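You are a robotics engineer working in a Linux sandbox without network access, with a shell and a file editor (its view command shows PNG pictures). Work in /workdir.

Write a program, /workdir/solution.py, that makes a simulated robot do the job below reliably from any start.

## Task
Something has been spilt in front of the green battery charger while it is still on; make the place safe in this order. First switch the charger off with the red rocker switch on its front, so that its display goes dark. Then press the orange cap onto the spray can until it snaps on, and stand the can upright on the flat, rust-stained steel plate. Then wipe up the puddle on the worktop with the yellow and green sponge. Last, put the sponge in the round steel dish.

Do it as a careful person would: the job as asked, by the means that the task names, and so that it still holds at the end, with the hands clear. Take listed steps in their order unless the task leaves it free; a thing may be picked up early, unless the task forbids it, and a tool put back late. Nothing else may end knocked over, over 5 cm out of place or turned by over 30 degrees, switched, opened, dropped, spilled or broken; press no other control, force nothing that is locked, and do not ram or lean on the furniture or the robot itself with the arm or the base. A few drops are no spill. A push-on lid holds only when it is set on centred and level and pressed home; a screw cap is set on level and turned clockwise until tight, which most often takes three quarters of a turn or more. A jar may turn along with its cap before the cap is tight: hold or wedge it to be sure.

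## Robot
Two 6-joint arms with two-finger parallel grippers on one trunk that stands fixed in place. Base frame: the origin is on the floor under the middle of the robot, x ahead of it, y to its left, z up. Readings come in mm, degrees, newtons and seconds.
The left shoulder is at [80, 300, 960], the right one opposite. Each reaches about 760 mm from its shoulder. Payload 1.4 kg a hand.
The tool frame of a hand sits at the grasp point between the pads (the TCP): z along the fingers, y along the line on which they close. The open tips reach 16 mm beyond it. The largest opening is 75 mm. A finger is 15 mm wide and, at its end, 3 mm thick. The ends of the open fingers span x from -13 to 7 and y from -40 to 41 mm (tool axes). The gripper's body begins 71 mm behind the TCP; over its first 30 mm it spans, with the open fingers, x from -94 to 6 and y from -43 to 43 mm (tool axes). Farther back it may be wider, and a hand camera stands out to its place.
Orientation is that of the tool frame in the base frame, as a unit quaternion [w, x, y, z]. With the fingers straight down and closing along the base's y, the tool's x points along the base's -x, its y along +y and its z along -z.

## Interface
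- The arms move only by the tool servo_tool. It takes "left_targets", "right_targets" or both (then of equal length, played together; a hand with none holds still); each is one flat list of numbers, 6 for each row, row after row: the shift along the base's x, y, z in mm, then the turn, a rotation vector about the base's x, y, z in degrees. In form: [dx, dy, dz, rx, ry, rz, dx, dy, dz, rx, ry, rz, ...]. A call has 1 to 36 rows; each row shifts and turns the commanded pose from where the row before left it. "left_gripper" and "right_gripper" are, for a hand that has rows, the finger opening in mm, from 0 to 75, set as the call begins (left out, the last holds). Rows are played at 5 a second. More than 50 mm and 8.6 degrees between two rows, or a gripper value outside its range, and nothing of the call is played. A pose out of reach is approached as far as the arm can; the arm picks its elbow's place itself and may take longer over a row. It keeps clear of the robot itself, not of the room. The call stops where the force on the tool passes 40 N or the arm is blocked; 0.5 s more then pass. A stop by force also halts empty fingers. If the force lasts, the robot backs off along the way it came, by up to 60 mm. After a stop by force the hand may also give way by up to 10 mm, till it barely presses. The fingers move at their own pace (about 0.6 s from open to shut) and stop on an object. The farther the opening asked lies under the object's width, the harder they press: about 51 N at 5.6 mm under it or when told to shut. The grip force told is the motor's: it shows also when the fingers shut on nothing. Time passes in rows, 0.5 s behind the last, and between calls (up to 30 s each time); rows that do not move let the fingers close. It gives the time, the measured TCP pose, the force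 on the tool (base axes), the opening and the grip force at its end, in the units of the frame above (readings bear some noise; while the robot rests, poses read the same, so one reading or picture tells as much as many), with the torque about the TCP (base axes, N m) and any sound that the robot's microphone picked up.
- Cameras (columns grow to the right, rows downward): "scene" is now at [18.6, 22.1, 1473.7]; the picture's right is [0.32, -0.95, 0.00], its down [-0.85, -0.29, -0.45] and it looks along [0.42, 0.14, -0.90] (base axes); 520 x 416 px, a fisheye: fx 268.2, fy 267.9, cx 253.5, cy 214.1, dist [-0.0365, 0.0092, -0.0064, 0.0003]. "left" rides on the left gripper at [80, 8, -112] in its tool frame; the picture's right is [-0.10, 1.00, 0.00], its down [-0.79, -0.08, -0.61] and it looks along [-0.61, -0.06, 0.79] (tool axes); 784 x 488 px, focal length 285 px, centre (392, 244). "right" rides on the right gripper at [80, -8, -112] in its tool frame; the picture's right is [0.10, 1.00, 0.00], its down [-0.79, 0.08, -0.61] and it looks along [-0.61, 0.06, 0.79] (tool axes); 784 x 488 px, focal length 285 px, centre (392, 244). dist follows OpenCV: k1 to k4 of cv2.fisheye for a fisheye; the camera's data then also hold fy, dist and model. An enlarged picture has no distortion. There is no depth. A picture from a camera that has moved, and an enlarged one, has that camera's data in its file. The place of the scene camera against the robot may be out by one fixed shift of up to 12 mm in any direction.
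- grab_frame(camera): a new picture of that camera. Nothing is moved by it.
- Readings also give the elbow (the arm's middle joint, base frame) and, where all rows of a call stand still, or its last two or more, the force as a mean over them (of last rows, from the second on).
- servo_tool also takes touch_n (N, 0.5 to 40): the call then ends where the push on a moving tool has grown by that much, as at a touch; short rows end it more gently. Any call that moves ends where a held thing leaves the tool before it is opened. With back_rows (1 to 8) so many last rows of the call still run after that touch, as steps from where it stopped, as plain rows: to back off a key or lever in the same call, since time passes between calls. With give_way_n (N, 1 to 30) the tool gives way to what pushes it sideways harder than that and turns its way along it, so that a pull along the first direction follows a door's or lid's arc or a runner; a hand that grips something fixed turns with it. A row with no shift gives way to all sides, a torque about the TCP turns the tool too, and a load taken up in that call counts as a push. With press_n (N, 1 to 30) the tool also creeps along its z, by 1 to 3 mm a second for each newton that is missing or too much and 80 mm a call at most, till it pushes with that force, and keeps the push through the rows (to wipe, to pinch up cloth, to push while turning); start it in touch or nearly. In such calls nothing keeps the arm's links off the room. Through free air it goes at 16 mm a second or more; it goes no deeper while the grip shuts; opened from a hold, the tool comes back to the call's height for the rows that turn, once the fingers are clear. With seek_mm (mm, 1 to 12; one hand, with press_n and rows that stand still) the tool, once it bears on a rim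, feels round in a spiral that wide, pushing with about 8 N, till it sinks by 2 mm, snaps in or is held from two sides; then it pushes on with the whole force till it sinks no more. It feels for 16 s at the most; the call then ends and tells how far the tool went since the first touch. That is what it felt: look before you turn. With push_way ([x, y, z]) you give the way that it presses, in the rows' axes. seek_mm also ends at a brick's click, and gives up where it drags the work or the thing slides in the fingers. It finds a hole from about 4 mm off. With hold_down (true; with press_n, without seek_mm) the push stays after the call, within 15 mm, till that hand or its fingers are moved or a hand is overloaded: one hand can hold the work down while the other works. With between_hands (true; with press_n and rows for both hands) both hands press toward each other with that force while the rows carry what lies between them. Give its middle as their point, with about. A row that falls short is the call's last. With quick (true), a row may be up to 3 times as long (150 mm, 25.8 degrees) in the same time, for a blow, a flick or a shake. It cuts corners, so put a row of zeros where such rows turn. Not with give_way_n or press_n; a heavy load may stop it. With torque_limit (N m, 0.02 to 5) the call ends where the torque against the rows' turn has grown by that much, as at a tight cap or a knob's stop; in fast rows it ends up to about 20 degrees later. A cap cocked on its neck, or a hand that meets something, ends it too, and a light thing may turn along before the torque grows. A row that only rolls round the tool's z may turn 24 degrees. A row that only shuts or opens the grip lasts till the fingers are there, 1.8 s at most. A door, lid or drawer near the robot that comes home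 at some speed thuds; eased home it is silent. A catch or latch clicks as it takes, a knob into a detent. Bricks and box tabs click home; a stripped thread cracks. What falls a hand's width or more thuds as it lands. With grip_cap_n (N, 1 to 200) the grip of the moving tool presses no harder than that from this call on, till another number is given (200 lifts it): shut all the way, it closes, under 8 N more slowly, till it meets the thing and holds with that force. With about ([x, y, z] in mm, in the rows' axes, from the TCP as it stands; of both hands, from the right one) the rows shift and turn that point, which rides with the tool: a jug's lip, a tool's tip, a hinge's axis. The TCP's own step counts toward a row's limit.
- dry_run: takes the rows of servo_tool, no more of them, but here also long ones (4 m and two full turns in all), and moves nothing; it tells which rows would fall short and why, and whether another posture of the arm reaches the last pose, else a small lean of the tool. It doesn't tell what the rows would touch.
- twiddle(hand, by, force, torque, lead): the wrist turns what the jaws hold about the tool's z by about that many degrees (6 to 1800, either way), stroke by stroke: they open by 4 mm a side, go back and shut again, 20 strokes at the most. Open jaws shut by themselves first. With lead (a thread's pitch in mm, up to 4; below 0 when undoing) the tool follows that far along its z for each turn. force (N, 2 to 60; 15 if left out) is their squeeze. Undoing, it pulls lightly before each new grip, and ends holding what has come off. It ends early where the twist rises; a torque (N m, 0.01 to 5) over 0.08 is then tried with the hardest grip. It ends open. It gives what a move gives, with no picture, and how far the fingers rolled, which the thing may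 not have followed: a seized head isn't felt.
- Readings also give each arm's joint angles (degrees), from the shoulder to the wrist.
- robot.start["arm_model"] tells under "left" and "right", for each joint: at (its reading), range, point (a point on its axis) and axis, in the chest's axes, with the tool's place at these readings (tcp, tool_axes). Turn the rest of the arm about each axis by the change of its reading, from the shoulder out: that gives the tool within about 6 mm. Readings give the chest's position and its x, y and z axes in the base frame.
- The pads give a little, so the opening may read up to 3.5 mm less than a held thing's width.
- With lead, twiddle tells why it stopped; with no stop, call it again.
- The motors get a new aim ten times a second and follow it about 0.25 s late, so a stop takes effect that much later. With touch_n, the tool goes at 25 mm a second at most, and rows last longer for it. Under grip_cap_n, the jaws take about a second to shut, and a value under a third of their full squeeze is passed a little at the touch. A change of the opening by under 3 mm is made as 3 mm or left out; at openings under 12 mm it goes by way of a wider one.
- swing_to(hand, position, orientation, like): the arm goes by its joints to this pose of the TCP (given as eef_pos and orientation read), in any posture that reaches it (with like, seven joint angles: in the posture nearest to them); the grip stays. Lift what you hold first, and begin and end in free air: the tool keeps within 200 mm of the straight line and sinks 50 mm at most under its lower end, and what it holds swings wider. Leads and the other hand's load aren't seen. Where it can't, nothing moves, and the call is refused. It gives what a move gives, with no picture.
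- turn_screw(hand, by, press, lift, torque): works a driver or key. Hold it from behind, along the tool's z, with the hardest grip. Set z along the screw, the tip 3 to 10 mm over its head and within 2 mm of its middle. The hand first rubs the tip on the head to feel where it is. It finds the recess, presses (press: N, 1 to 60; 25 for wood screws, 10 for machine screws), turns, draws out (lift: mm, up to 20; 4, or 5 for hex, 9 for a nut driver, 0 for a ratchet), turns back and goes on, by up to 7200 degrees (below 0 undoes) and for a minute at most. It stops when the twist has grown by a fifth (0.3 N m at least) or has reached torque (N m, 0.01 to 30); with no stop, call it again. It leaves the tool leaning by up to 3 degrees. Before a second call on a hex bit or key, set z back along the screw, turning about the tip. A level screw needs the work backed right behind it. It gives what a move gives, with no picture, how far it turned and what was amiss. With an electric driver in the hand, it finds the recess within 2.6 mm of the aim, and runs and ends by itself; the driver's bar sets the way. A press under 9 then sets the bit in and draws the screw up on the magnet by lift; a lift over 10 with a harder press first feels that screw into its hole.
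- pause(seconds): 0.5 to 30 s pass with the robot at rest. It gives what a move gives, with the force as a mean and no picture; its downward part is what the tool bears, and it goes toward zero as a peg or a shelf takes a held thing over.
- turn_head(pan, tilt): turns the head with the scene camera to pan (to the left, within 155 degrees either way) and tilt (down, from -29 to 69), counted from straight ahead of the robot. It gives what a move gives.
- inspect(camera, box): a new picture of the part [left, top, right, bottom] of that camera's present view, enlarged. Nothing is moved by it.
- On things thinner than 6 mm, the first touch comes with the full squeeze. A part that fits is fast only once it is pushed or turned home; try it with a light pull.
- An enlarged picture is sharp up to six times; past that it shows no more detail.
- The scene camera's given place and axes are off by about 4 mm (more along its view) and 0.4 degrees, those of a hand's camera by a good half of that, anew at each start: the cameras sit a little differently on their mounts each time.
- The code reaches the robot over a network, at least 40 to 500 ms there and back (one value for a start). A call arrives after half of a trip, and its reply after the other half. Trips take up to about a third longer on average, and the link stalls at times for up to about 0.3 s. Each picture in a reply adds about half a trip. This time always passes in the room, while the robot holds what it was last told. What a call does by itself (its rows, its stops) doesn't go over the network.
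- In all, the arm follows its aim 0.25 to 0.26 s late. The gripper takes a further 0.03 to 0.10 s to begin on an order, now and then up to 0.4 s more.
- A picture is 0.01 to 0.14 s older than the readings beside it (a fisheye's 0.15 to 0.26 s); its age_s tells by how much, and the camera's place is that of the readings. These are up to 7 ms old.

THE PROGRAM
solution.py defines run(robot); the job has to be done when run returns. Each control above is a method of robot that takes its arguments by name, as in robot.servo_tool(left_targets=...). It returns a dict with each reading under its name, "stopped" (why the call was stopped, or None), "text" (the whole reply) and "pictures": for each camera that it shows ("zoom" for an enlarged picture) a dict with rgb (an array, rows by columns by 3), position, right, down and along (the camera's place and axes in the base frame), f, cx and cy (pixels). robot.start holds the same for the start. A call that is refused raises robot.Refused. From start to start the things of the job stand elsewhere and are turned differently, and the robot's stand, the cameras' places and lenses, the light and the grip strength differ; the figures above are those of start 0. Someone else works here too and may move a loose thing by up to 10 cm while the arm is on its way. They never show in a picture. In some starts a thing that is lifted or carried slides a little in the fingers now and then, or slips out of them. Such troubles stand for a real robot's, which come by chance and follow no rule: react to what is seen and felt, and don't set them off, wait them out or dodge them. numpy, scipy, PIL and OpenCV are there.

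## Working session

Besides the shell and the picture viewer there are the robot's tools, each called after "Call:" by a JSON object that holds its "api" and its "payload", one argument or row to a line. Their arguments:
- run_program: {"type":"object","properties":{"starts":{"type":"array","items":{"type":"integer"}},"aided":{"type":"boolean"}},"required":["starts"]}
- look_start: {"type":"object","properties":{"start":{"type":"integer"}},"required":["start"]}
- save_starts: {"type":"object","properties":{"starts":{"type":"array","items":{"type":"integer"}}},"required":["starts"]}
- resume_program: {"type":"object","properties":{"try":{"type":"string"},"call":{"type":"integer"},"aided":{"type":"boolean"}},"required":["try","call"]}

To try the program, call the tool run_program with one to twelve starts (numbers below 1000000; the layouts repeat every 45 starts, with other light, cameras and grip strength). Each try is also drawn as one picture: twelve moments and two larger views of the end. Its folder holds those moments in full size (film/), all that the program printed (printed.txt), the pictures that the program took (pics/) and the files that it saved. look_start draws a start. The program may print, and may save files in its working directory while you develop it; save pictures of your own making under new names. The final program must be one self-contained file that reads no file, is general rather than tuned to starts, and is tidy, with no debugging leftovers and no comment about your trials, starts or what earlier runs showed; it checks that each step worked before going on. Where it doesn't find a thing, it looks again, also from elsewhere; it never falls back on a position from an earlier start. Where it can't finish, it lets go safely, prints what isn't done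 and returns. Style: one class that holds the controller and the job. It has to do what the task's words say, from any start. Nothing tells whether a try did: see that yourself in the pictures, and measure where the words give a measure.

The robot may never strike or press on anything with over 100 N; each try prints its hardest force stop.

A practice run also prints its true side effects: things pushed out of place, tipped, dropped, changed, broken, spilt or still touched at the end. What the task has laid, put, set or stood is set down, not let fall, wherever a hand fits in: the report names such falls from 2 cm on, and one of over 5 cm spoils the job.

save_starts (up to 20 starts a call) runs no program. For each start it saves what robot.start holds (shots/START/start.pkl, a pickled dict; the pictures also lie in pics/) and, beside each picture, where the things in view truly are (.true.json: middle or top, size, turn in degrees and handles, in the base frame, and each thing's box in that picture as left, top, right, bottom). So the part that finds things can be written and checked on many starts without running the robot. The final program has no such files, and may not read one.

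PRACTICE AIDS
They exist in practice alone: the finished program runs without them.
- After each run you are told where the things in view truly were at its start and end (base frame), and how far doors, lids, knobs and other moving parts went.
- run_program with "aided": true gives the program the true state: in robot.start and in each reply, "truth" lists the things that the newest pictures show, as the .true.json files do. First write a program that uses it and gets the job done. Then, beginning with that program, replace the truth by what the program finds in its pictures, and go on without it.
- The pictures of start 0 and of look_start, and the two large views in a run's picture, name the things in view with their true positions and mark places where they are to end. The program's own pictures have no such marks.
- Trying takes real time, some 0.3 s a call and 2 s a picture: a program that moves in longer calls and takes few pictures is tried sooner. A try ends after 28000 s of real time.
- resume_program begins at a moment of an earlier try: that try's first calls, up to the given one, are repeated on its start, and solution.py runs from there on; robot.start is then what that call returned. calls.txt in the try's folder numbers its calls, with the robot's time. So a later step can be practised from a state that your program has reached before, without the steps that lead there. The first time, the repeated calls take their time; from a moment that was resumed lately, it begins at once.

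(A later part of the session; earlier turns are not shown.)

Call:
{"api": "run_program", "payload": {
  "starts": [12,13,14,15,16,17,18,19,20,21,22,23]
}}

```text
start 12: the program ran to its end; ended at 209 s after 172 calls; force stops 0; side effects: lubricant can tipped; sponge was laid on the spill, not wiped over it; picture: runs/028_start12/film.png
truly, at the start (base frame, mm): charger switch middle [669.0, 230.0, 979.0], turned to 12.0 degrees (shut -12.0, open 12.0); brake cleaner can middle [511.0, 286.0, 991.0], turned -48.0 degrees; steel plate middle [570.0, 415.0, 916.0], turned 0.0 degrees; sponge middle [506.0, -172.0, 926.0]; steel parts dish middle [665.0, -269.0, 931.0], turned -77.0 degrees; lid middle [550.0, 190.0, 933.0], turned -90.0 degrees; eighth drawer middle [660.0, -455.0, 757.0], slid to 0.0 (shut 0.0, open 420.0); air chuck middle [775.0, -442.0, 919.0], turned -180.0 degrees; seventh drawer middle [660.0, 99.0, 757.0], slid to 0.0 (shut 0.0, open 420.0); air hose middle [841.0, -275.0, 916.0]
truly, at the end (base frame, mm): charger switch middle [669.0, 230.0, 977.0], turned to -12.0 degrees (shut -12.0, open 12.0); brake cleaner can middle [636.0, 386.0, 955.0], turned 169.0 degrees; steel plate middle [570.0, 415.0, 916.0], turned 0.0 degrees; sponge middle [506.0, -172.0, 926.0]; steel parts dish middle [665.0, -269.0, 931.0], turned -77.0 degrees; lid middle [543.0, 413.0, 945.0], turned -106.0 degrees
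truly, parts that move: charger switch turns from -12 (shut) to 12 (open) degrees: 12 at the start, -12 to 12 on the way, -12 at the end; eighth drawer slides from 0 (shut) to 420 (open) mm: 0 at the start, 0 to 0 on the way, 0 at the end; seventh drawer slides from 0 (shut) to 420 (open) mm: 0 at the start, 0 to 0 on the way, 0 at the end; socket case lid turns from 180 (shut) to 0 (open) degrees: -0 at the start, -0 to -0 on the way, -0 at the end; nail slides from 0 (shut) to 32 (open) mm: 0 at the start, 0 to 0 on the way, 0 at the end; sixth drawer slides from 0 (shut) to 420 (open) mm: 0 at the start, 0 to 0 on the way, 0 at the end
Trouble: the capped can is not to be seen.
Trouble: the capped can is not to be seen.
Trouble: the capped can is not to be seen.
Trouble: the capped can is not to be seen.
Trouble: the capped can is not to be seen.
Not done: stand the can on the plate; wipe up the puddle; put the sponge in the dish.

start 13: the program ran to its end; ended at 247 s after 142 calls; force stops 0; side effects: none; picture: runs/028_start13/film.png
truly, at the start (base frame, mm): charger switch middle [669.0, 180.0, 979.0], turned to 12.0 degrees (shut -12.0, open 12.0); brake cleaner can middle [559.0, 248.0, 991.0], turned -25.0 degrees; steel plate middle [570.0, 365.0, 916.0], turned 0.0 degrees; sponge middle [493.0, -257.0, 926.0]; steel parts dish middle [655.0, -326.0, 931.0], turned 113.0 degrees; lid middle [550.0, 140.0, 933.0], turned -90.0 degrees; eighth drawer middle [660.0, -505.0, 757.0], slid to 0.0 (shut 0.0, open 420.0)
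truly, at the end (base frame, mm): charger switch middle [669.0, 180.0, 977.0], turned to -12.0 degrees (shut -12.0, open 12.0); brake cleaner can middle [574.0, 368.0, 1003.0], turned -12.0 degrees; steel plate middle [570.0, 365.0, 916.0], turned 0.0 degrees; sponge middle [650.0, -328.0, 940.0]; steel parts dish middle [655.0, -326.0, 931.0], turned 113.0 degrees; lid middle [574.0, 368.0, 1075.0], turned -88.0 degrees; socket case lid middle [621.0, 634.0, 920.0], turned to -0.0 degrees (shut 180.0, open 0.0)
truly, parts that move: charger switch turns from -12 (shut) to 12 (open) degrees: 12 at the start, -12 to 12 on the way, -12 at the end; eighth drawer slides from 0 (shut) to 420 (open) mm: 0 at the start, 0 to 0 on the way, 0 at the end; socket case lid turns from 180 (shut) to 0 (open) degrees: -0 at the start, -0 to -0 on the way, -0 at the end; seventh drawer slides from 0 (shut) to 420 (open) mm: 0 at the start, 0 to 0 on the way, 0 at the end; nail slides from 0 (shut) to 32 (open) mm: 0 at the start, 0 to 0 on the way, 0 at the end; sixth drawer slides from 0 (shut) to 420 (open) mm: 0 at the start, 0 to 0 on the way, 0 at the end; test button slides from 0 (shut) to 2 (open) mm: -0 at the start, -0 to -0 on the way, -0 at the end; light button slides from 0 (shut) to 2 (open) mm: -0 at the start, -0 to -0 on the way, -0 at the end
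The job is done.

start 14: the program ran to its end; ended at 257 s after 137 calls; force stops 0; side effects: none; picture: runs/028_start14/film.png
truly, at the start (base frame, mm): charger switch middle [669.0, 130.0, 979.0], turned to 12.0 degrees (shut -12.0, open 12.0); brake cleaner can middle [553.0, 181.0, 991.0], turned -4.0 degrees; steel plate middle [570.0, 315.0, 916.0], turned 0.0 degrees; sponge middle [528.0, -247.0, 926.0]; steel parts dish middle [634.0, -416.0, 931.0], turned -26.0 degrees; lid middle [550.0, 90.0, 933.0], turned -90.0 degrees; socket case lid middle [621.0, 584.0, 920.0], turned to -0.0 degrees (shut 180.0, open 0.0); sixth drawer middle [660.0, 530.0, 757.0], slid to 0.0 (shut 0.0, open 420.0); battery charger middle [750.0, 190.0, 997.0], turned -90.0 degrees; black charger lead middle [780.0, 186.0, 915.0]; red charger lead middle [767.0, 137.0, 921.0]; seventh drawer middle [660.0, -1.0, 757.0], slid to 0.0 (shut 0.0, open 420.0)
truly, at the end (base frame, mm): charger switch middle [669.0, 130.0, 977.0], turned to -12.0 degrees (shut -12.0, open 12.0); brake cleaner can middle [575.0, 316.0, 1003.0], turned 5.0 degrees; steel plate middle [570.0, 315.0, 916.0], turned 0.0 degrees; sponge middle [641.0, -420.0, 940.0]; steel parts dish middle [634.0, -416.0, 931.0], turned -26.0 degrees; lid middle [575.0, 316.0, 1075.0], turned -136.0 degrees; socket case lid middle [621.0, 584.0, 920.0], turned to -0.0 degrees (shut 180.0, open 0.0)
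truly, parts that move: charger switch turns from -12 (shut) to 12 (open) degrees: 12 at the start, -12 to 12 on the way, -12 at the end; socket case lid turns from 180 (shut) to 0 (open) degrees: -0 at the start, -0 to -0 on the way, -0 at the end; sixth drawer slides from 0 (shut) to 420 (open) mm: 0 at the start, 0 to 0 on the way, 0 at the end; seventh drawer slides from 0 (shut) to 420 (open) mm: 0 at the start, 0 to 0 on the way, 0 at the end; nail slides from 0 (shut) to 32 (open) mm: 0 at the start, 0 to 0 on the way, 0 at the end; eighth drawer slides from 0 (shut) to 420 (open) mm: 0 at the start, 0 to 0 on the way, 0 at the end; test button slides from 0 (shut) to 2 (open) mm: -0 at the start, -0 to -0 on the way, -0 at the end; light button slides from 0 (shut) to 2 (open) mm: -0 at the start, -0 to -0 on the way, -0 at the end
The job is done.

start 15: the program ran to its end; ended at 242 s after 132 calls; force stops 0; side effects: none; picture: runs/028_start15/film.png
truly, at the start (base frame, mm): charger switch middle [719.0, 180.0, 979.0], turned to 12.0 degrees (shut -12.0, open 12.0); brake cleaner can middle [619.0, 261.0, 991.0], turned 0.0 degrees; steel plate middle [591.0, 374.0, 916.0], turned 176.0 degrees; sponge middle [575.0, -263.0, 926.0]; steel parts dish middle [711.0, -317.0, 931.0], turned -91.0 degrees; lid middle [600.0, 140.0, 933.0], turned -90.0 degrees; eighth drawer middle [710.0, -505.0, 757.0], slid to 0.0 (shut 0.0, open 420.0); battery charger middle [800.0, 240.0, 997.0], turned -90.0 degrees; seventh drawer middle [710.0, 49.0, 757.0], slid to 0.0 (shut 0.0, open 420.0); red charger lead middle [817.0, 187.0, 921.0]; socket case lid middle [671.0, 634.0, 920.0], turned to -0.0 degrees (shut 180.0, open 0.0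); sixth drawer middle [710.0, 580.0, 757.0], slid to 0.0 (shut 0.0, open 420.0)
truly, at the end (base frame, mm): charger switch middle [719.0, 180.0, 977.0], turned to -12.0 degrees (shut -12.0, open 12.0); brake cleaner can middle [592.0, 369.0, 1003.0], turned 13.0 degrees; steel plate middle [591.0, 374.0, 916.0], turned 176.0 degrees; sponge middle [715.0, -326.0, 940.0]; steel parts dish middle [711.0, -317.0, 931.0], turned -91.0 degrees; lid middle [592.0, 369.0, 1075.0], turned -67.0 degrees
truly, parts that move: charger switch turns from -12 (shut) to 12 (open) degrees: 12 at the start, -12 to 12 on the way, -12 at the end; eighth drawer slides from 0 (shut) to 420 (open) mm: 0 at the start, 0 to 0 on the way, 0 at the end; seventh drawer slides from 0 (shut) to 420 (open) mm: 0 at the start, 0 to 0 on the way, 0 at the end; socket case lid turns from 180 (shut) to 0 (open) degrees: -0 at the start, -0 to -0 on the way, -0 at the end; sixth drawer slides from 0 (shut) to 420 (open) mm: 0 at the start, 0 to 0 on the way, 0 at the end; nail slides from 0 (shut) to 32 (open) mm: 0 at the start, 0 to 0 on the way, 0 at the end; test button slides from 0 (shut) to 2 (open) mm: -0 at the start, -0 to -0 on the way, -0 at the end; light button slides from 0 (shut) to 2 (open) mm: -0 at the start, -0 to -0 on the way, -0 at the end
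The job is done.

start 16: the program ran to its end; ended at 291 s after 163 calls; force stops 0; side effects: none; picture: runs/028_start16/film.png
truly, at the start (base frame, mm): charger switch middle [719.0, 130.0, 979.0], turned to 12.0 degrees (shut -12.0, open 12.0); brake cleaner can middle [563.0, 204.0, 991.0], turned 165.0 degrees; steel plate middle [620.0, 315.0, 916.0], turned 0.0 degrees; sponge middle [578.0, -299.0, 926.0]; steel parts dish middle [715.0, -356.0, 931.0], turned -91.0 degrees; lid middle [600.0, 90.0, 933.0], turned -90.0 degrees; socket case lid middle [671.0, 584.0, 920.0], turned to -0.0 degrees (shut 180.0, open 0.0); sixth drawer middle [710.0, 530.0, 757.0], slid to 0.0 (shut 0.0, open 420.0); eighth drawer middle [710.0, -555.0, 757.0], slid to 0.0 (shut 0.0, open 420.0); battery charger middle [800.0, 190.0, 997.0], turned -90.0 degrees; red charger lead middle [817.0, 137.0, 921.0]
truly, at the end (base frame, mm): charger switch middle [719.0, 130.0, 977.0], turned to -12.0 degrees (shut -12.0, open 12.0); brake cleaner can middle [615.0, 312.0, 1003.0], turned 175.0 degrees; steel plate middle [620.0, 315.0, 916.0], turned 0.0 degrees; sponge middle [721.0, -357.0, 940.0]; steel parts dish middle [715.0, -356.0, 931.0], turned -91.0 degrees; lid middle [615.0, 312.0, 1075.0], turned -102.0 degrees
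truly, parts that move: charger switch turns from -12 (shut) to 12 (open) degrees: 12 at the start, -12 to 12 on the way, -12 at the end; socket case lid turns from 180 (shut) to 0 (open) degrees: -0 at the start, -0 to -0 on the way, -0 at the end; sixth drawer slides from 0 (shut) to 420 (open) mm: 0 at the start, 0 to 0 on the way, 0 at the end; eighth drawer slides from 0 (shut) to 420 (open) mm: 0 at the start, 0 to 0 on the way, 0 at the end; seventh drawer slides from 0 (shut) to 420 (open) mm: 0 at the start, 0 to 0 on the way, 0 at the end; nail slides from 0 (shut) to 32 (open) mm: 0 at the start, 0 to 0 on the way, 0 at the end; test button slides from 0 (shut) to 2 (open) mm: -0 at the start, -0 to -0 on the way, -0 at the end; light button slides from 0 (shut) to 2 (open) mm: -0 at the start, -0 to -0 on the way, -0 at the end
The job is done.

start 17: the program ran to its end; ended at 314 s after 205 calls; force stops 1, the hardest at 40 N; side effects: sponge tipped; picture: runs/028_start17/film.png
truly, at the start (base frame, mm): charger switch middle [669.0, 230.0, 979.0], turned to 12.0 degrees (shut -12.0, open 12.0); brake cleaner can middle [619.0, 291.0, 991.0], turned -113.0 degrees; steel plate middle [570.0, 415.0, 916.0], turned 0.0 degrees; sponge middle [533.0, -204.0, 926.0]; steel parts dish middle [667.0, -273.0, 931.0], turned -88.0 degrees; lid middle [550.0, 190.0, 933.0], turned -90.0 degrees; eighth drawer middle [660.0, -455.0, 757.0], slid to 0.0 (shut 0.0, open 420.0); seventh drawer middle [660.0, 99.0, 757.0], slid to 0.0 (shut 0.0, open 420.0); battery charger middle [750.0, 290.0, 997.0], turned -90.0 degrees; red charger lead middle [767.0, 237.0, 921.0]; black charger lead middle [780.0, 286.0, 915.0]; air chuck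 middle [775.0, -442.0, 919.0], turned -180.0 degrees; black charger clamp middle [755.0, 83.0, 919.0], turned 180.0 degrees; red charger clamp middle [785.0, 102.0, 937.0], turned -167.0 degrees; sixth drawer middle [660.0, 630.0, 757.0], slid to 0.0 (shut 0.0, open 420.0); socket case lid middle [621.0, 684.0, 920.0], turned to -0.0 degrees (shut 180.0, open 0.0)
truly, at the end (base frame, mm): charger switch middle [669.0, 230.0, 977.0], turned to -12.0 degrees (shut -12.0, open 12.0); brake cleaner can middle [576.0, 413.0, 1003.0], turned -100.0 degrees; steel plate middle [570.0, 415.0, 916.0], turned 0.0 degrees; sponge middle [636.0, -78.0, 942.0]; steel parts dish middle [667.0, -273.0, 931.0], turned -88.0 degrees; lid middle [576.0, 413.0, 1075.0], turned -64.0 degrees
truly, parts that move: charger switch turns from -12 (shut) to 12 (open) degrees: 12 at the start, -12 to 12 on the way, -12 at the end; eighth drawer slides from 0 (shut) to 420 (open) mm: 0 at the start, 0 to 0 on the way, 0 at the end; seventh drawer slides from 0 (shut) to 420 (open) mm: 0 at the start, 0 to 0 on the way, 0 at the end; sixth drawer slides from 0 (shut) to 420 (open) mm: 0 at the start, 0 to 0 on the way, 0 at the end; socket case lid turns from 180 (shut) to 0 (open) degrees: -0 at the start, -0 to -0 on the way, -0 at the end; nail slides from 0 (shut) to 32 (open) mm: 0 at the start, 0 to 0 on the way, 0 at the end; test button slides from 0 (shut) to 2 (open) mm: -0 at the start, -0 to -0 on the way, -0 at the end
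Trouble: the sponge has slipped out of the fingers.
Trouble: the right arm was stopped (stopped in row 35 (right hand): the force on the tool passed its limit at 40 N (the readings are from after the stop); the commanded pose is now the measured one).
Trouble: the sponge is not to be seen.
Trouble: the sponge is not to be seen.
Trouble: the sponge is not to be seen.
Not done: wipe up the puddle; put the sponge in the dish.

start 18: the program ran to its end; ended at 290 s after 164 calls; force stops 0; side effects: none; picture: runs/028_start18/film.png
truly, at the start (base frame, mm): charger switch middle [619.0, 130.0, 979.0], turned to 12.0 degrees (shut -12.0, open 12.0); brake cleaner can middle [547.0, 173.0, 991.0], turned -172.0 degrees; steel plate middle [526.0, 317.0, 916.0], turned -179.0 degrees; sponge middle [584.0, -261.0, 926.0]; steel parts dish middle [572.0, -413.0, 931.0], turned -94.0 degrees; lid middle [500.0, 90.0, 933.0], turned -90.0 degrees; socket case lid middle [571.0, 584.0, 920.0], turned to -0.0 degrees (shut 180.0, open 0.0); sixth drawer middle [610.0, 530.0, 757.0], slid to 0.0 (shut 0.0, open 420.0); eighth drawer middle [610.0, -555.0, 757.0], slid to 0.0 (shut 0.0, open 420.0); battery charger middle [700.0, 190.0, 997.0], turned -90.0 degrees; black charger lead middle [730.0, 186.0, 915.0]; seventh drawer middle [610.0, -1.0, 757.0], slid to 0.0 (shut 0.0, open 420.0); red charger lead middle [717.0, 137.0, 921.0]
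truly, at the end (base frame, mm): charger switch middle [619.0, 130.0, 977.0], turned to -12.0 degrees (shut -12.0, open 12.0); brake cleaner can middle [531.0, 324.0, 1003.0], turned -154.0 degrees; steel plate middle [526.0, 317.0, 916.0], turned -179.0 degrees; sponge middle [576.0, -414.0, 940.0]; steel parts dish middle [572.0, -413.0, 931.0], turned -94.0 degrees; lid middle [531.0, 324.0, 1075.0], turned -90.0 degrees; socket case lid middle [571.0, 584.0, 920.0], turned to -0.0 degrees (shut 180.0, open 0.0)
truly, parts that move: charger switch turns from -12 (shut) to 12 (open) degrees: 12 at the start, -12 to 12 on the way, -12 at the end; socket case lid turns from 180 (shut) to 0 (open) degrees: -0 at the start, -0 to -0 on the way, -0 at the end; sixth drawer slides from 0 (shut) to 420 (open) mm: 0 at the start, 0 to 0 on the way, 0 at the end; eighth drawer slides from 0 (shut) to 420 (open) mm: 0 at the start, 0 to 0 on the way, 0 at the end; seventh drawer slides from 0 (shut) to 420 (open) mm: 0 at the start, 0 to 0 on the way, 0 at the end; nail slides from 0 (shut) to 32 (open) mm: 0 at the start, 0 to 0 on the way, 0 at the end; air switch turns from -12 (shut) to 12 (open) degrees: -12 at the start, -12 to -12 on the way, -12 at the end; test button slides from 0 (shut) to 2 (open) mm: -0 at the start, -0 to -0 on the way, -0 at the end
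The job is done.

start 19: the program ran to its end; ended at 294 s after 144 calls; force stops 0; side effects: none; picture: runs/028_start19/film.png
truly, at the start (base frame, mm): charger switch middle [669.0, 130.0, 979.0], turned to 12.0 degrees (shut -12.0, open 12.0); brake cleaner can middle [570.0, 184.0, 991.0], turned 86.0 degrees; steel plate middle [570.0, 315.0, 916.0], turned 0.0 degrees; sponge middle [535.0, -265.0, 926.0]; steel parts dish middle [621.0, -428.0, 931.0], turned 32.0 degrees; lid middle [550.0, 90.0, 933.0], turned -90.0 degrees; eighth drawer middle [660.0, -555.0, 757.0], slid to 0.0 (shut 0.0, open 420.0); seventh drawer middle [660.0, -1.0, 757.0], slid to 0.0 (shut 0.0, open 420.0); 13 mm wrench middle [816.0, -210.0, 914.0], turned 10.0 degrees
truly, at the end (base frame, mm): charger switch middle [669.0, 130.0, 977.0], turned to -11.9 degrees (shut -12.0, open 12.0); brake cleaner can middle [568.0, 310.0, 1003.0], turned 102.0 degrees; steel plate middle [570.0, 315.0, 916.0], turned 0.0 degrees; sponge middle [628.0, -434.0, 940.0]; steel parts dish middle [621.0, -428.0, 931.0], turned 32.0 degrees; lid middle [568.0, 310.0, 1075.0], turned -112.0 degrees; socket case lid middle [621.0, 584.0, 920.0], turned to -0.0 degrees (shut 180.0, open 0.0)
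truly, parts that move: charger switch turns from -12 (shut) to 12 (open) degrees: 12 at the start, -12 to 12 on the way, -11.9 at the end; eighth drawer slides from 0 (shut) to 420 (open) mm: 0 at the start, 0 to 0 on the way, 0 at the end; seventh drawer slides from 0 (shut) to 420 (open) mm: 0 at the start, 0 to 0 on the way, 0 at the end; socket case lid turns from 180 (shut) to 0 (open) degrees: -0 at the start, -0 to -0 on the way, -0 at the end; nail slides from 0 (shut) to 32 (open) mm: 0 at the start, 0 to 0 on the way, 0 at the end; sixth drawer slides from 0 (shut) to 420 (open) mm: 0 at the start, 0 to 0 on the way, 0 at the end; test button slides from 0 (shut) to 2 (open) mm: -0 at the start, -0 to -0 on the way, -0 at the end; light button slides from 0 (shut) to 2 (open) mm: -0 at the start, -0 to -0 on the way, -0 at the end
The job is done.

start 20: the program ran to its end; ended at 228 s after 137 calls; force stops 0; side effects: none; picture: runs/028_start20/film.png
truly, at the start (base frame, mm): charger switch middle [669.0, 180.0, 979.0], turned to 12.0 degrees (shut -12.0, open 12.0); brake cleaner can middle [554.0, 231.0, 991.0], turned 57.0 degrees; steel plate middle [570.0, 365.0, 916.0], turned 0.0 degrees; sponge middle [518.0, -276.0, 926.0]; steel parts dish middle [660.0, -280.0, 931.0], turned -90.0 degrees; lid middle [550.0, 140.0, 933.0], turned -90.0 degrees; battery charger middle [750.0, 240.0, 997.0], turned -90.0 degrees; seventh drawer middle [660.0, 49.0, 757.0], slid to 0.0 (shut 0.0, open 420.0); red charger lead middle [767.0, 187.0, 921.0]; socket case lid middle [621.0, 634.0, 920.0], turned to -0.0 degrees (shut 180.0, open 0.0); sixth drawer middle [660.0, 580.0, 757.0], slid to 0.0 (shut 0.0, open 420.0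); eighth drawer middle [660.0, -505.0, 757.0], slid to 0.0 (shut 0.0, open 420.0); black charger clamp middle [755.0, 33.0, 919.0], turned 180.0 degrees
truly, at the end (base frame, mm): charger switch middle [669.0, 180.0, 977.0], turned to -12.0 degrees (shut -12.0, open 12.0); brake cleaner can middle [577.0, 365.0, 1003.0], turned 74.0 degrees; steel plate middle [570.0, 365.0, 916.0], turned 0.0 degrees; sponge middle [668.0, -282.0, 940.0]; steel parts dish middle [660.0, -280.0, 931.0], turned -90.0 degrees; lid middle [577.0, 365.0, 1075.0], turned -126.0 degrees; socket case lid middle [621.0, 634.0, 920.0], turned to -0.0 degrees (shut 180.0, open 0.0)
truly, parts that move: charger switch turns from -12 (shut) to 12 (open) degrees: 12 at the start, -12 to 12 on the way, -12 at the end; seventh drawer slides from 0 (shut) to 420 (open) mm: 0 at the start, 0 to 0 on the way, 0 at the end; socket case lid turns from 180 (shut) to 0 (open) degrees: -0 at the start, -0 to -0 on the way, -0 at the end; sixth drawer slides from 0 (shut) to 420 (open) mm: 0 at the start, 0 to 0 on the way, 0 at the end; eighth drawer slides from 0 (shut) to 420 (open) mm: 0 at the start, 0 to 0 on the way, 0 at the end; nail slides from 0 (shut) to 32 (open) mm: 0 at the start, 0 to 0 on the way, 0 at the end; light button slides from 0 (shut) to 2 (open) mm: -0 at the start, -0 to -0 on the way, -0 at the end; air switch turns from -12 (shut) to 12 (open) degrees: -12 at the start, -12 to -12 on the way, -12 at the end
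The job is done.

start 21: the program ran to its end; ended at 242 s after 137 calls; force stops 0; side effects: none; picture: runs/028_start21/film.png
truly, at the start (base frame, mm): charger switch middle [719.0, 180.0, 979.0], turned to 12.0 degrees (shut -12.0, open 12.0); brake cleaner can middle [626.0, 240.0, 991.0], turned 120.0 degrees; steel plate middle [620.0, 365.0, 916.0], turned 0.0 degrees; sponge middle [555.0, -202.0, 926.0]; steel parts dish middle [710.0, -340.0, 931.0], turned -94.0 degrees; lid middle [600.0, 140.0, 933.0], turned -90.0 degrees; eighth drawer middle [710.0, -505.0, 757.0], slid to 0.0 (shut 0.0, open 420.0); battery charger middle [800.0, 240.0, 997.0], turned -90.0 degrees; seventh drawer middle [710.0, 49.0, 757.0], slid to 0.0 (shut 0.0, open 420.0); socket case lid middle [671.0, 634.0, 920.0], turned to -0.0 degrees (shut 180.0, open 0.0); red charger lead middle [817.0, 187.0, 921.0]; black charger lead middle [830.0, 236.0, 915.0]; sixth drawer middle [710.0, 580.0, 757.0], slid to 0.0 (shut 0.0, open 420.0)
truly, at the end (base frame, mm): charger switch middle [719.0, 180.0, 977.0], turned to -12.0 degrees (shut -12.0, open 12.0); brake cleaner can middle [625.0, 369.0, 1003.0], turned 132.0 degrees; steel plate middle [620.0, 365.0, 916.0], turned 0.0 degrees; sponge middle [719.0, -342.0, 940.0]; steel parts dish middle [710.0, -340.0, 931.0], turned -94.0 degrees; lid middle [625.0, 369.0, 1075.0], turned -82.0 degrees
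truly, parts that move: charger switch turns from -12 (shut) to 12 (open) degrees: 12 at the start, -12 to 12 on the way, -12 at the end; eighth drawer slides from 0 (shut) to 420 (open) mm: 0 at the start, 0 to 0 on the way, 0 at the end; seventh drawer slides from 0 (shut) to 420 (open) mm: 0 at the start, 0 to 0 on the way, 0 at the end; socket case lid turns from 180 (shut) to 0 (open) degrees: -0 at the start, -0 to -0 on the way, -0 at the end; sixth drawer slides from 0 (shut) to 420 (open) mm: 0 at the start, 0 to 0 on the way, 0 at the end; nail slides from 0 (shut) to 32 (open) mm: 0 at the start, 0 to 0 on the way, 0 at the end; test button slides from 0 (shut) to 2 (open) mm: -0 at the start, -0 to -0 on the way, -0 at the end; light button slides from 0 (shut) to 2 (open) mm: -0 at the start, -0 to -0 on the way, -0 at the end
The job is done.

start 22: the program ran to its end; ended at 281 s after 155 calls; force stops 0; side effects: none; picture: runs/028_start22/film.png
truly, at the start (base frame, mm): charger switch middle [619.0, 180.0, 979.0], turned to 12.0 degrees (shut -12.0, open 12.0); brake cleaner can middle [571.0, 238.0, 991.0], turned 166.0 degrees; steel plate middle [516.0, 375.0, 916.0], turned 2.0 degrees; sponge middle [582.0, -204.0, 926.0]; steel parts dish middle [527.0, -360.0, 931.0], turned 176.0 degrees; lid middle [500.0, 140.0, 933.0], turned -90.0 degrees; eighth drawer middle [610.0, -505.0, 757.0], slid to 0.0 (shut 0.0, open 420.0); battery charger middle [700.0, 240.0, 997.0], turned -90.0 degrees; seventh drawer middle [610.0, 49.0, 757.0], slid to 0.0 (shut 0.0, open 420.0); red charger lead middle [717.0, 187.0, 921.0]; socket case lid middle [571.0, 634.0, 920.0], turned to -0.0 degrees (shut 180.0, open 0.0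); black charger lead middle [730.0, 236.0, 915.0]; sixth drawer middle [610.0, 580.0, 757.0], slid to 0.0 (shut 0.0, open 420.0)
truly, at the end (base frame, mm): charger switch middle [619.0, 180.0, 977.0], turned to -12.0 degrees (shut -12.0, open 12.0); brake cleaner can middle [526.0, 370.0, 1003.0], turned 180.0 degrees; steel plate middle [516.0, 375.0, 916.0], turned 2.0 degrees; sponge middle [531.0, -358.0, 940.0]; steel parts dish middle [527.0, -360.0, 931.0], turned 176.0 degrees; lid middle [526.0, 370.0, 1075.0], turned -64.0 degrees; socket case lid middle [571.0, 634.0, 920.0], turned to -0.0 degrees (shut 180.0, open 0.0)
truly, parts that move: charger switch turns from -12 (shut) to 12 (open) degrees: 12 at the start, -12 to 12 on the way, -12 at the end; eighth drawer slides from 0 (shut) to 420 (open) mm: 0 at the start, 0 to 0 on the way, 0 at the end; seventh drawer slides from 0 (shut) to 420 (open) mm: 0 at the start, 0 to 0 on the way, 0 at the end; socket case lid turns from 180 (shut) to 0 (open) degrees: -0 at the start, -0 to -0 on the way, -0 at the end; sixth drawer slides from 0 (shut) to 420 (open) mm: 0 at the start, 0 to 0 on the way, 0 at the end; nail slides from 0 (shut) to 32 (open) mm: 0 at the start, 0 to 0 on the way, 0 at the end; test button slides from 0 (shut) to 2 (open) mm: -0 at the start, -0 to -0 on the way, -0 at the end; light button slides from 0 (shut) to 2 (open) mm: -0 at the start, -0 to -0 on the way, -0 at the end
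The job is done.

start 23: the program ran to its end; ended at 195 s after 115 calls; force stops 0; side effects: sponge was laid on the spill, not wiped over it; picture: runs/028_start23/film.png
truly, at the start (base frame, mm): charger switch middle [669.0, 180.0, 979.0], turned to 12.0 degrees (shut -12.0, open 12.0); brake cleaner can middle [507.0, 232.0, 991.0], turned 140.0 degrees; steel plate middle [570.0, 365.0, 916.0], turned 0.0 degrees; sponge middle [515.0, -325.0, 926.0]; steel parts dish middle [660.0, -280.0, 931.0], turned -90.0 degrees; lid middle [550.0, 140.0, 933.0], turned -90.0 degrees; eighth drawer middle [660.0, -505.0, 757.0], slid to 0.0 (shut 0.0, open 420.0)
truly, at the end (base frame, mm): charger switch middle [669.0, 180.0, 977.0], turned to -12.0 degrees (shut -12.0, open 12.0); brake cleaner can middle [503.0, 268.0, 991.0], turned 128.0 degrees; steel plate middle [570.0, 365.0, 916.0], turned 0.0 degrees; sponge middle [515.0, -325.0, 926.0]; steel parts dish middle [660.0, -280.0, 931.0], turned -90.0 degrees
truly, parts that move: charger switch turns from -12 (shut) to 12 (open) degrees: 12 at the start, -12 to 12 on the way, -12 at the end; eighth drawer slides from 0 (shut) to 420 (open) mm: 0 at the start, 0 to 0 on the way, 0 at the end; seventh drawer slides from 0 (shut) to 420 (open) mm: 0 at the start, 0 to 0 on the way, 0 at the end; socket case lid turns from 180 (shut) to 0 (open) degrees: -0 at the start, -0 to -0 on the way, -0 at the end
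Trouble: the can is not where it was.
Trouble: the can is not where it was.
Trouble: the can is not where it was.
Trouble: the can is not where it was.
Trouble: the can is not where it was.
Not done: press the cap onto the can; stand the can on the plate; wipe up the puddle; put the sponge in the dish.
```

```bash
cd /workdir; python3 dev/sum.py 028
```

```text
12 settles 25 x1.2 unmet [] ['fit13_cap:0.60', 'fit15_cap:0.58', 'fit17_cap:0.54', 'fit19_cap:0.52', 'fit30_cappedcan:0.61'] press; click; snap; stand_can ('the capped can is not to be seen'); stand_can ('the capped can is not to be seen'); stand_can ('the capped can is not to be seen'); stand_can ('the capped can is not to be seen'); stand_can ('the capped can is not to be seen')
13 settles 37 x1.5 unmet ['2.6/1.8'] [] press; click; snap; wet 1338; wet None
14 settles 36 x1.4 unmet ['5.6/1.8'] [] press; click; snap; wet 1330; wet None
15 settles 34 x1.4 unmet [] [] press; click; snap; wet 1394; wet None
16 settles 46 x1.3 unmet [] [] press; click; snap; wet 1404; STOP row 4 (right hand): the held thing left the tool; the comma; STOP row 2 (right hand): the held thing left the tool; the comma; wet None
17 settles 36 x1.6 unmet [] [] press; click; snap; wet 1383; wipe ('the sponge has slipped out of the fingers'); STOP row 35 (right hand): the force on the tool passed its limit; wipe ('the right arm was stopped (stopped in row 35 (right hand): the force on the tool passed its limit at 40; wipe ('the sponge is not to be seen'); wipe ('the sponge is not to be seen'); wipe ('the sponge is not to be seen')
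18 settles 43 x1.4 unmet ['3.7/2.5'] [] press; click; snap; wet 1393; STOP row 3 (right hand): the held thing left the tool; the comma; wet None
19 settles 36 x1.5 unmet ['6.7/1.6'] [] press; click; snap; wet 1375; wet None
20 settles 38 x1.3 unmet [] [] press; click; snap; wet 1334; STOP row 4 (right hand): the held thing left the tool; the comma; wet None
21 settles 35 x1.5 unmet [] ['fit19_cap:0.59'] press; click; snap; wet 1410; wet None
22 settles 40 x1.4 unmet ['3.0/1.6', '6.5/3.0'] ['fit12_cap:0.56'] press; click; snap; wet 1402; wet None
23 settles 39 x1.2 unmet [] ['fit13_cap:0.58', 'fit15_cap:0.54', 'fit16_can:0.15', 'fit20_cap:0.56', 'fit21_can:0.03', 'fit25_cap:0.56', 'fit26_can:0.05', 'fit30_cap:0.57', 'fit31_can:0.02', 'fit35_cap:0.56', 'fit36_can:0.10'] press; click; cap_can ('the can is not where it was'); cap_can ('the can is not where it was'); cap_can ('the can is not where it was'); cap_can ('the can is not where it was'); cap_can ('the can is not where it was')
```

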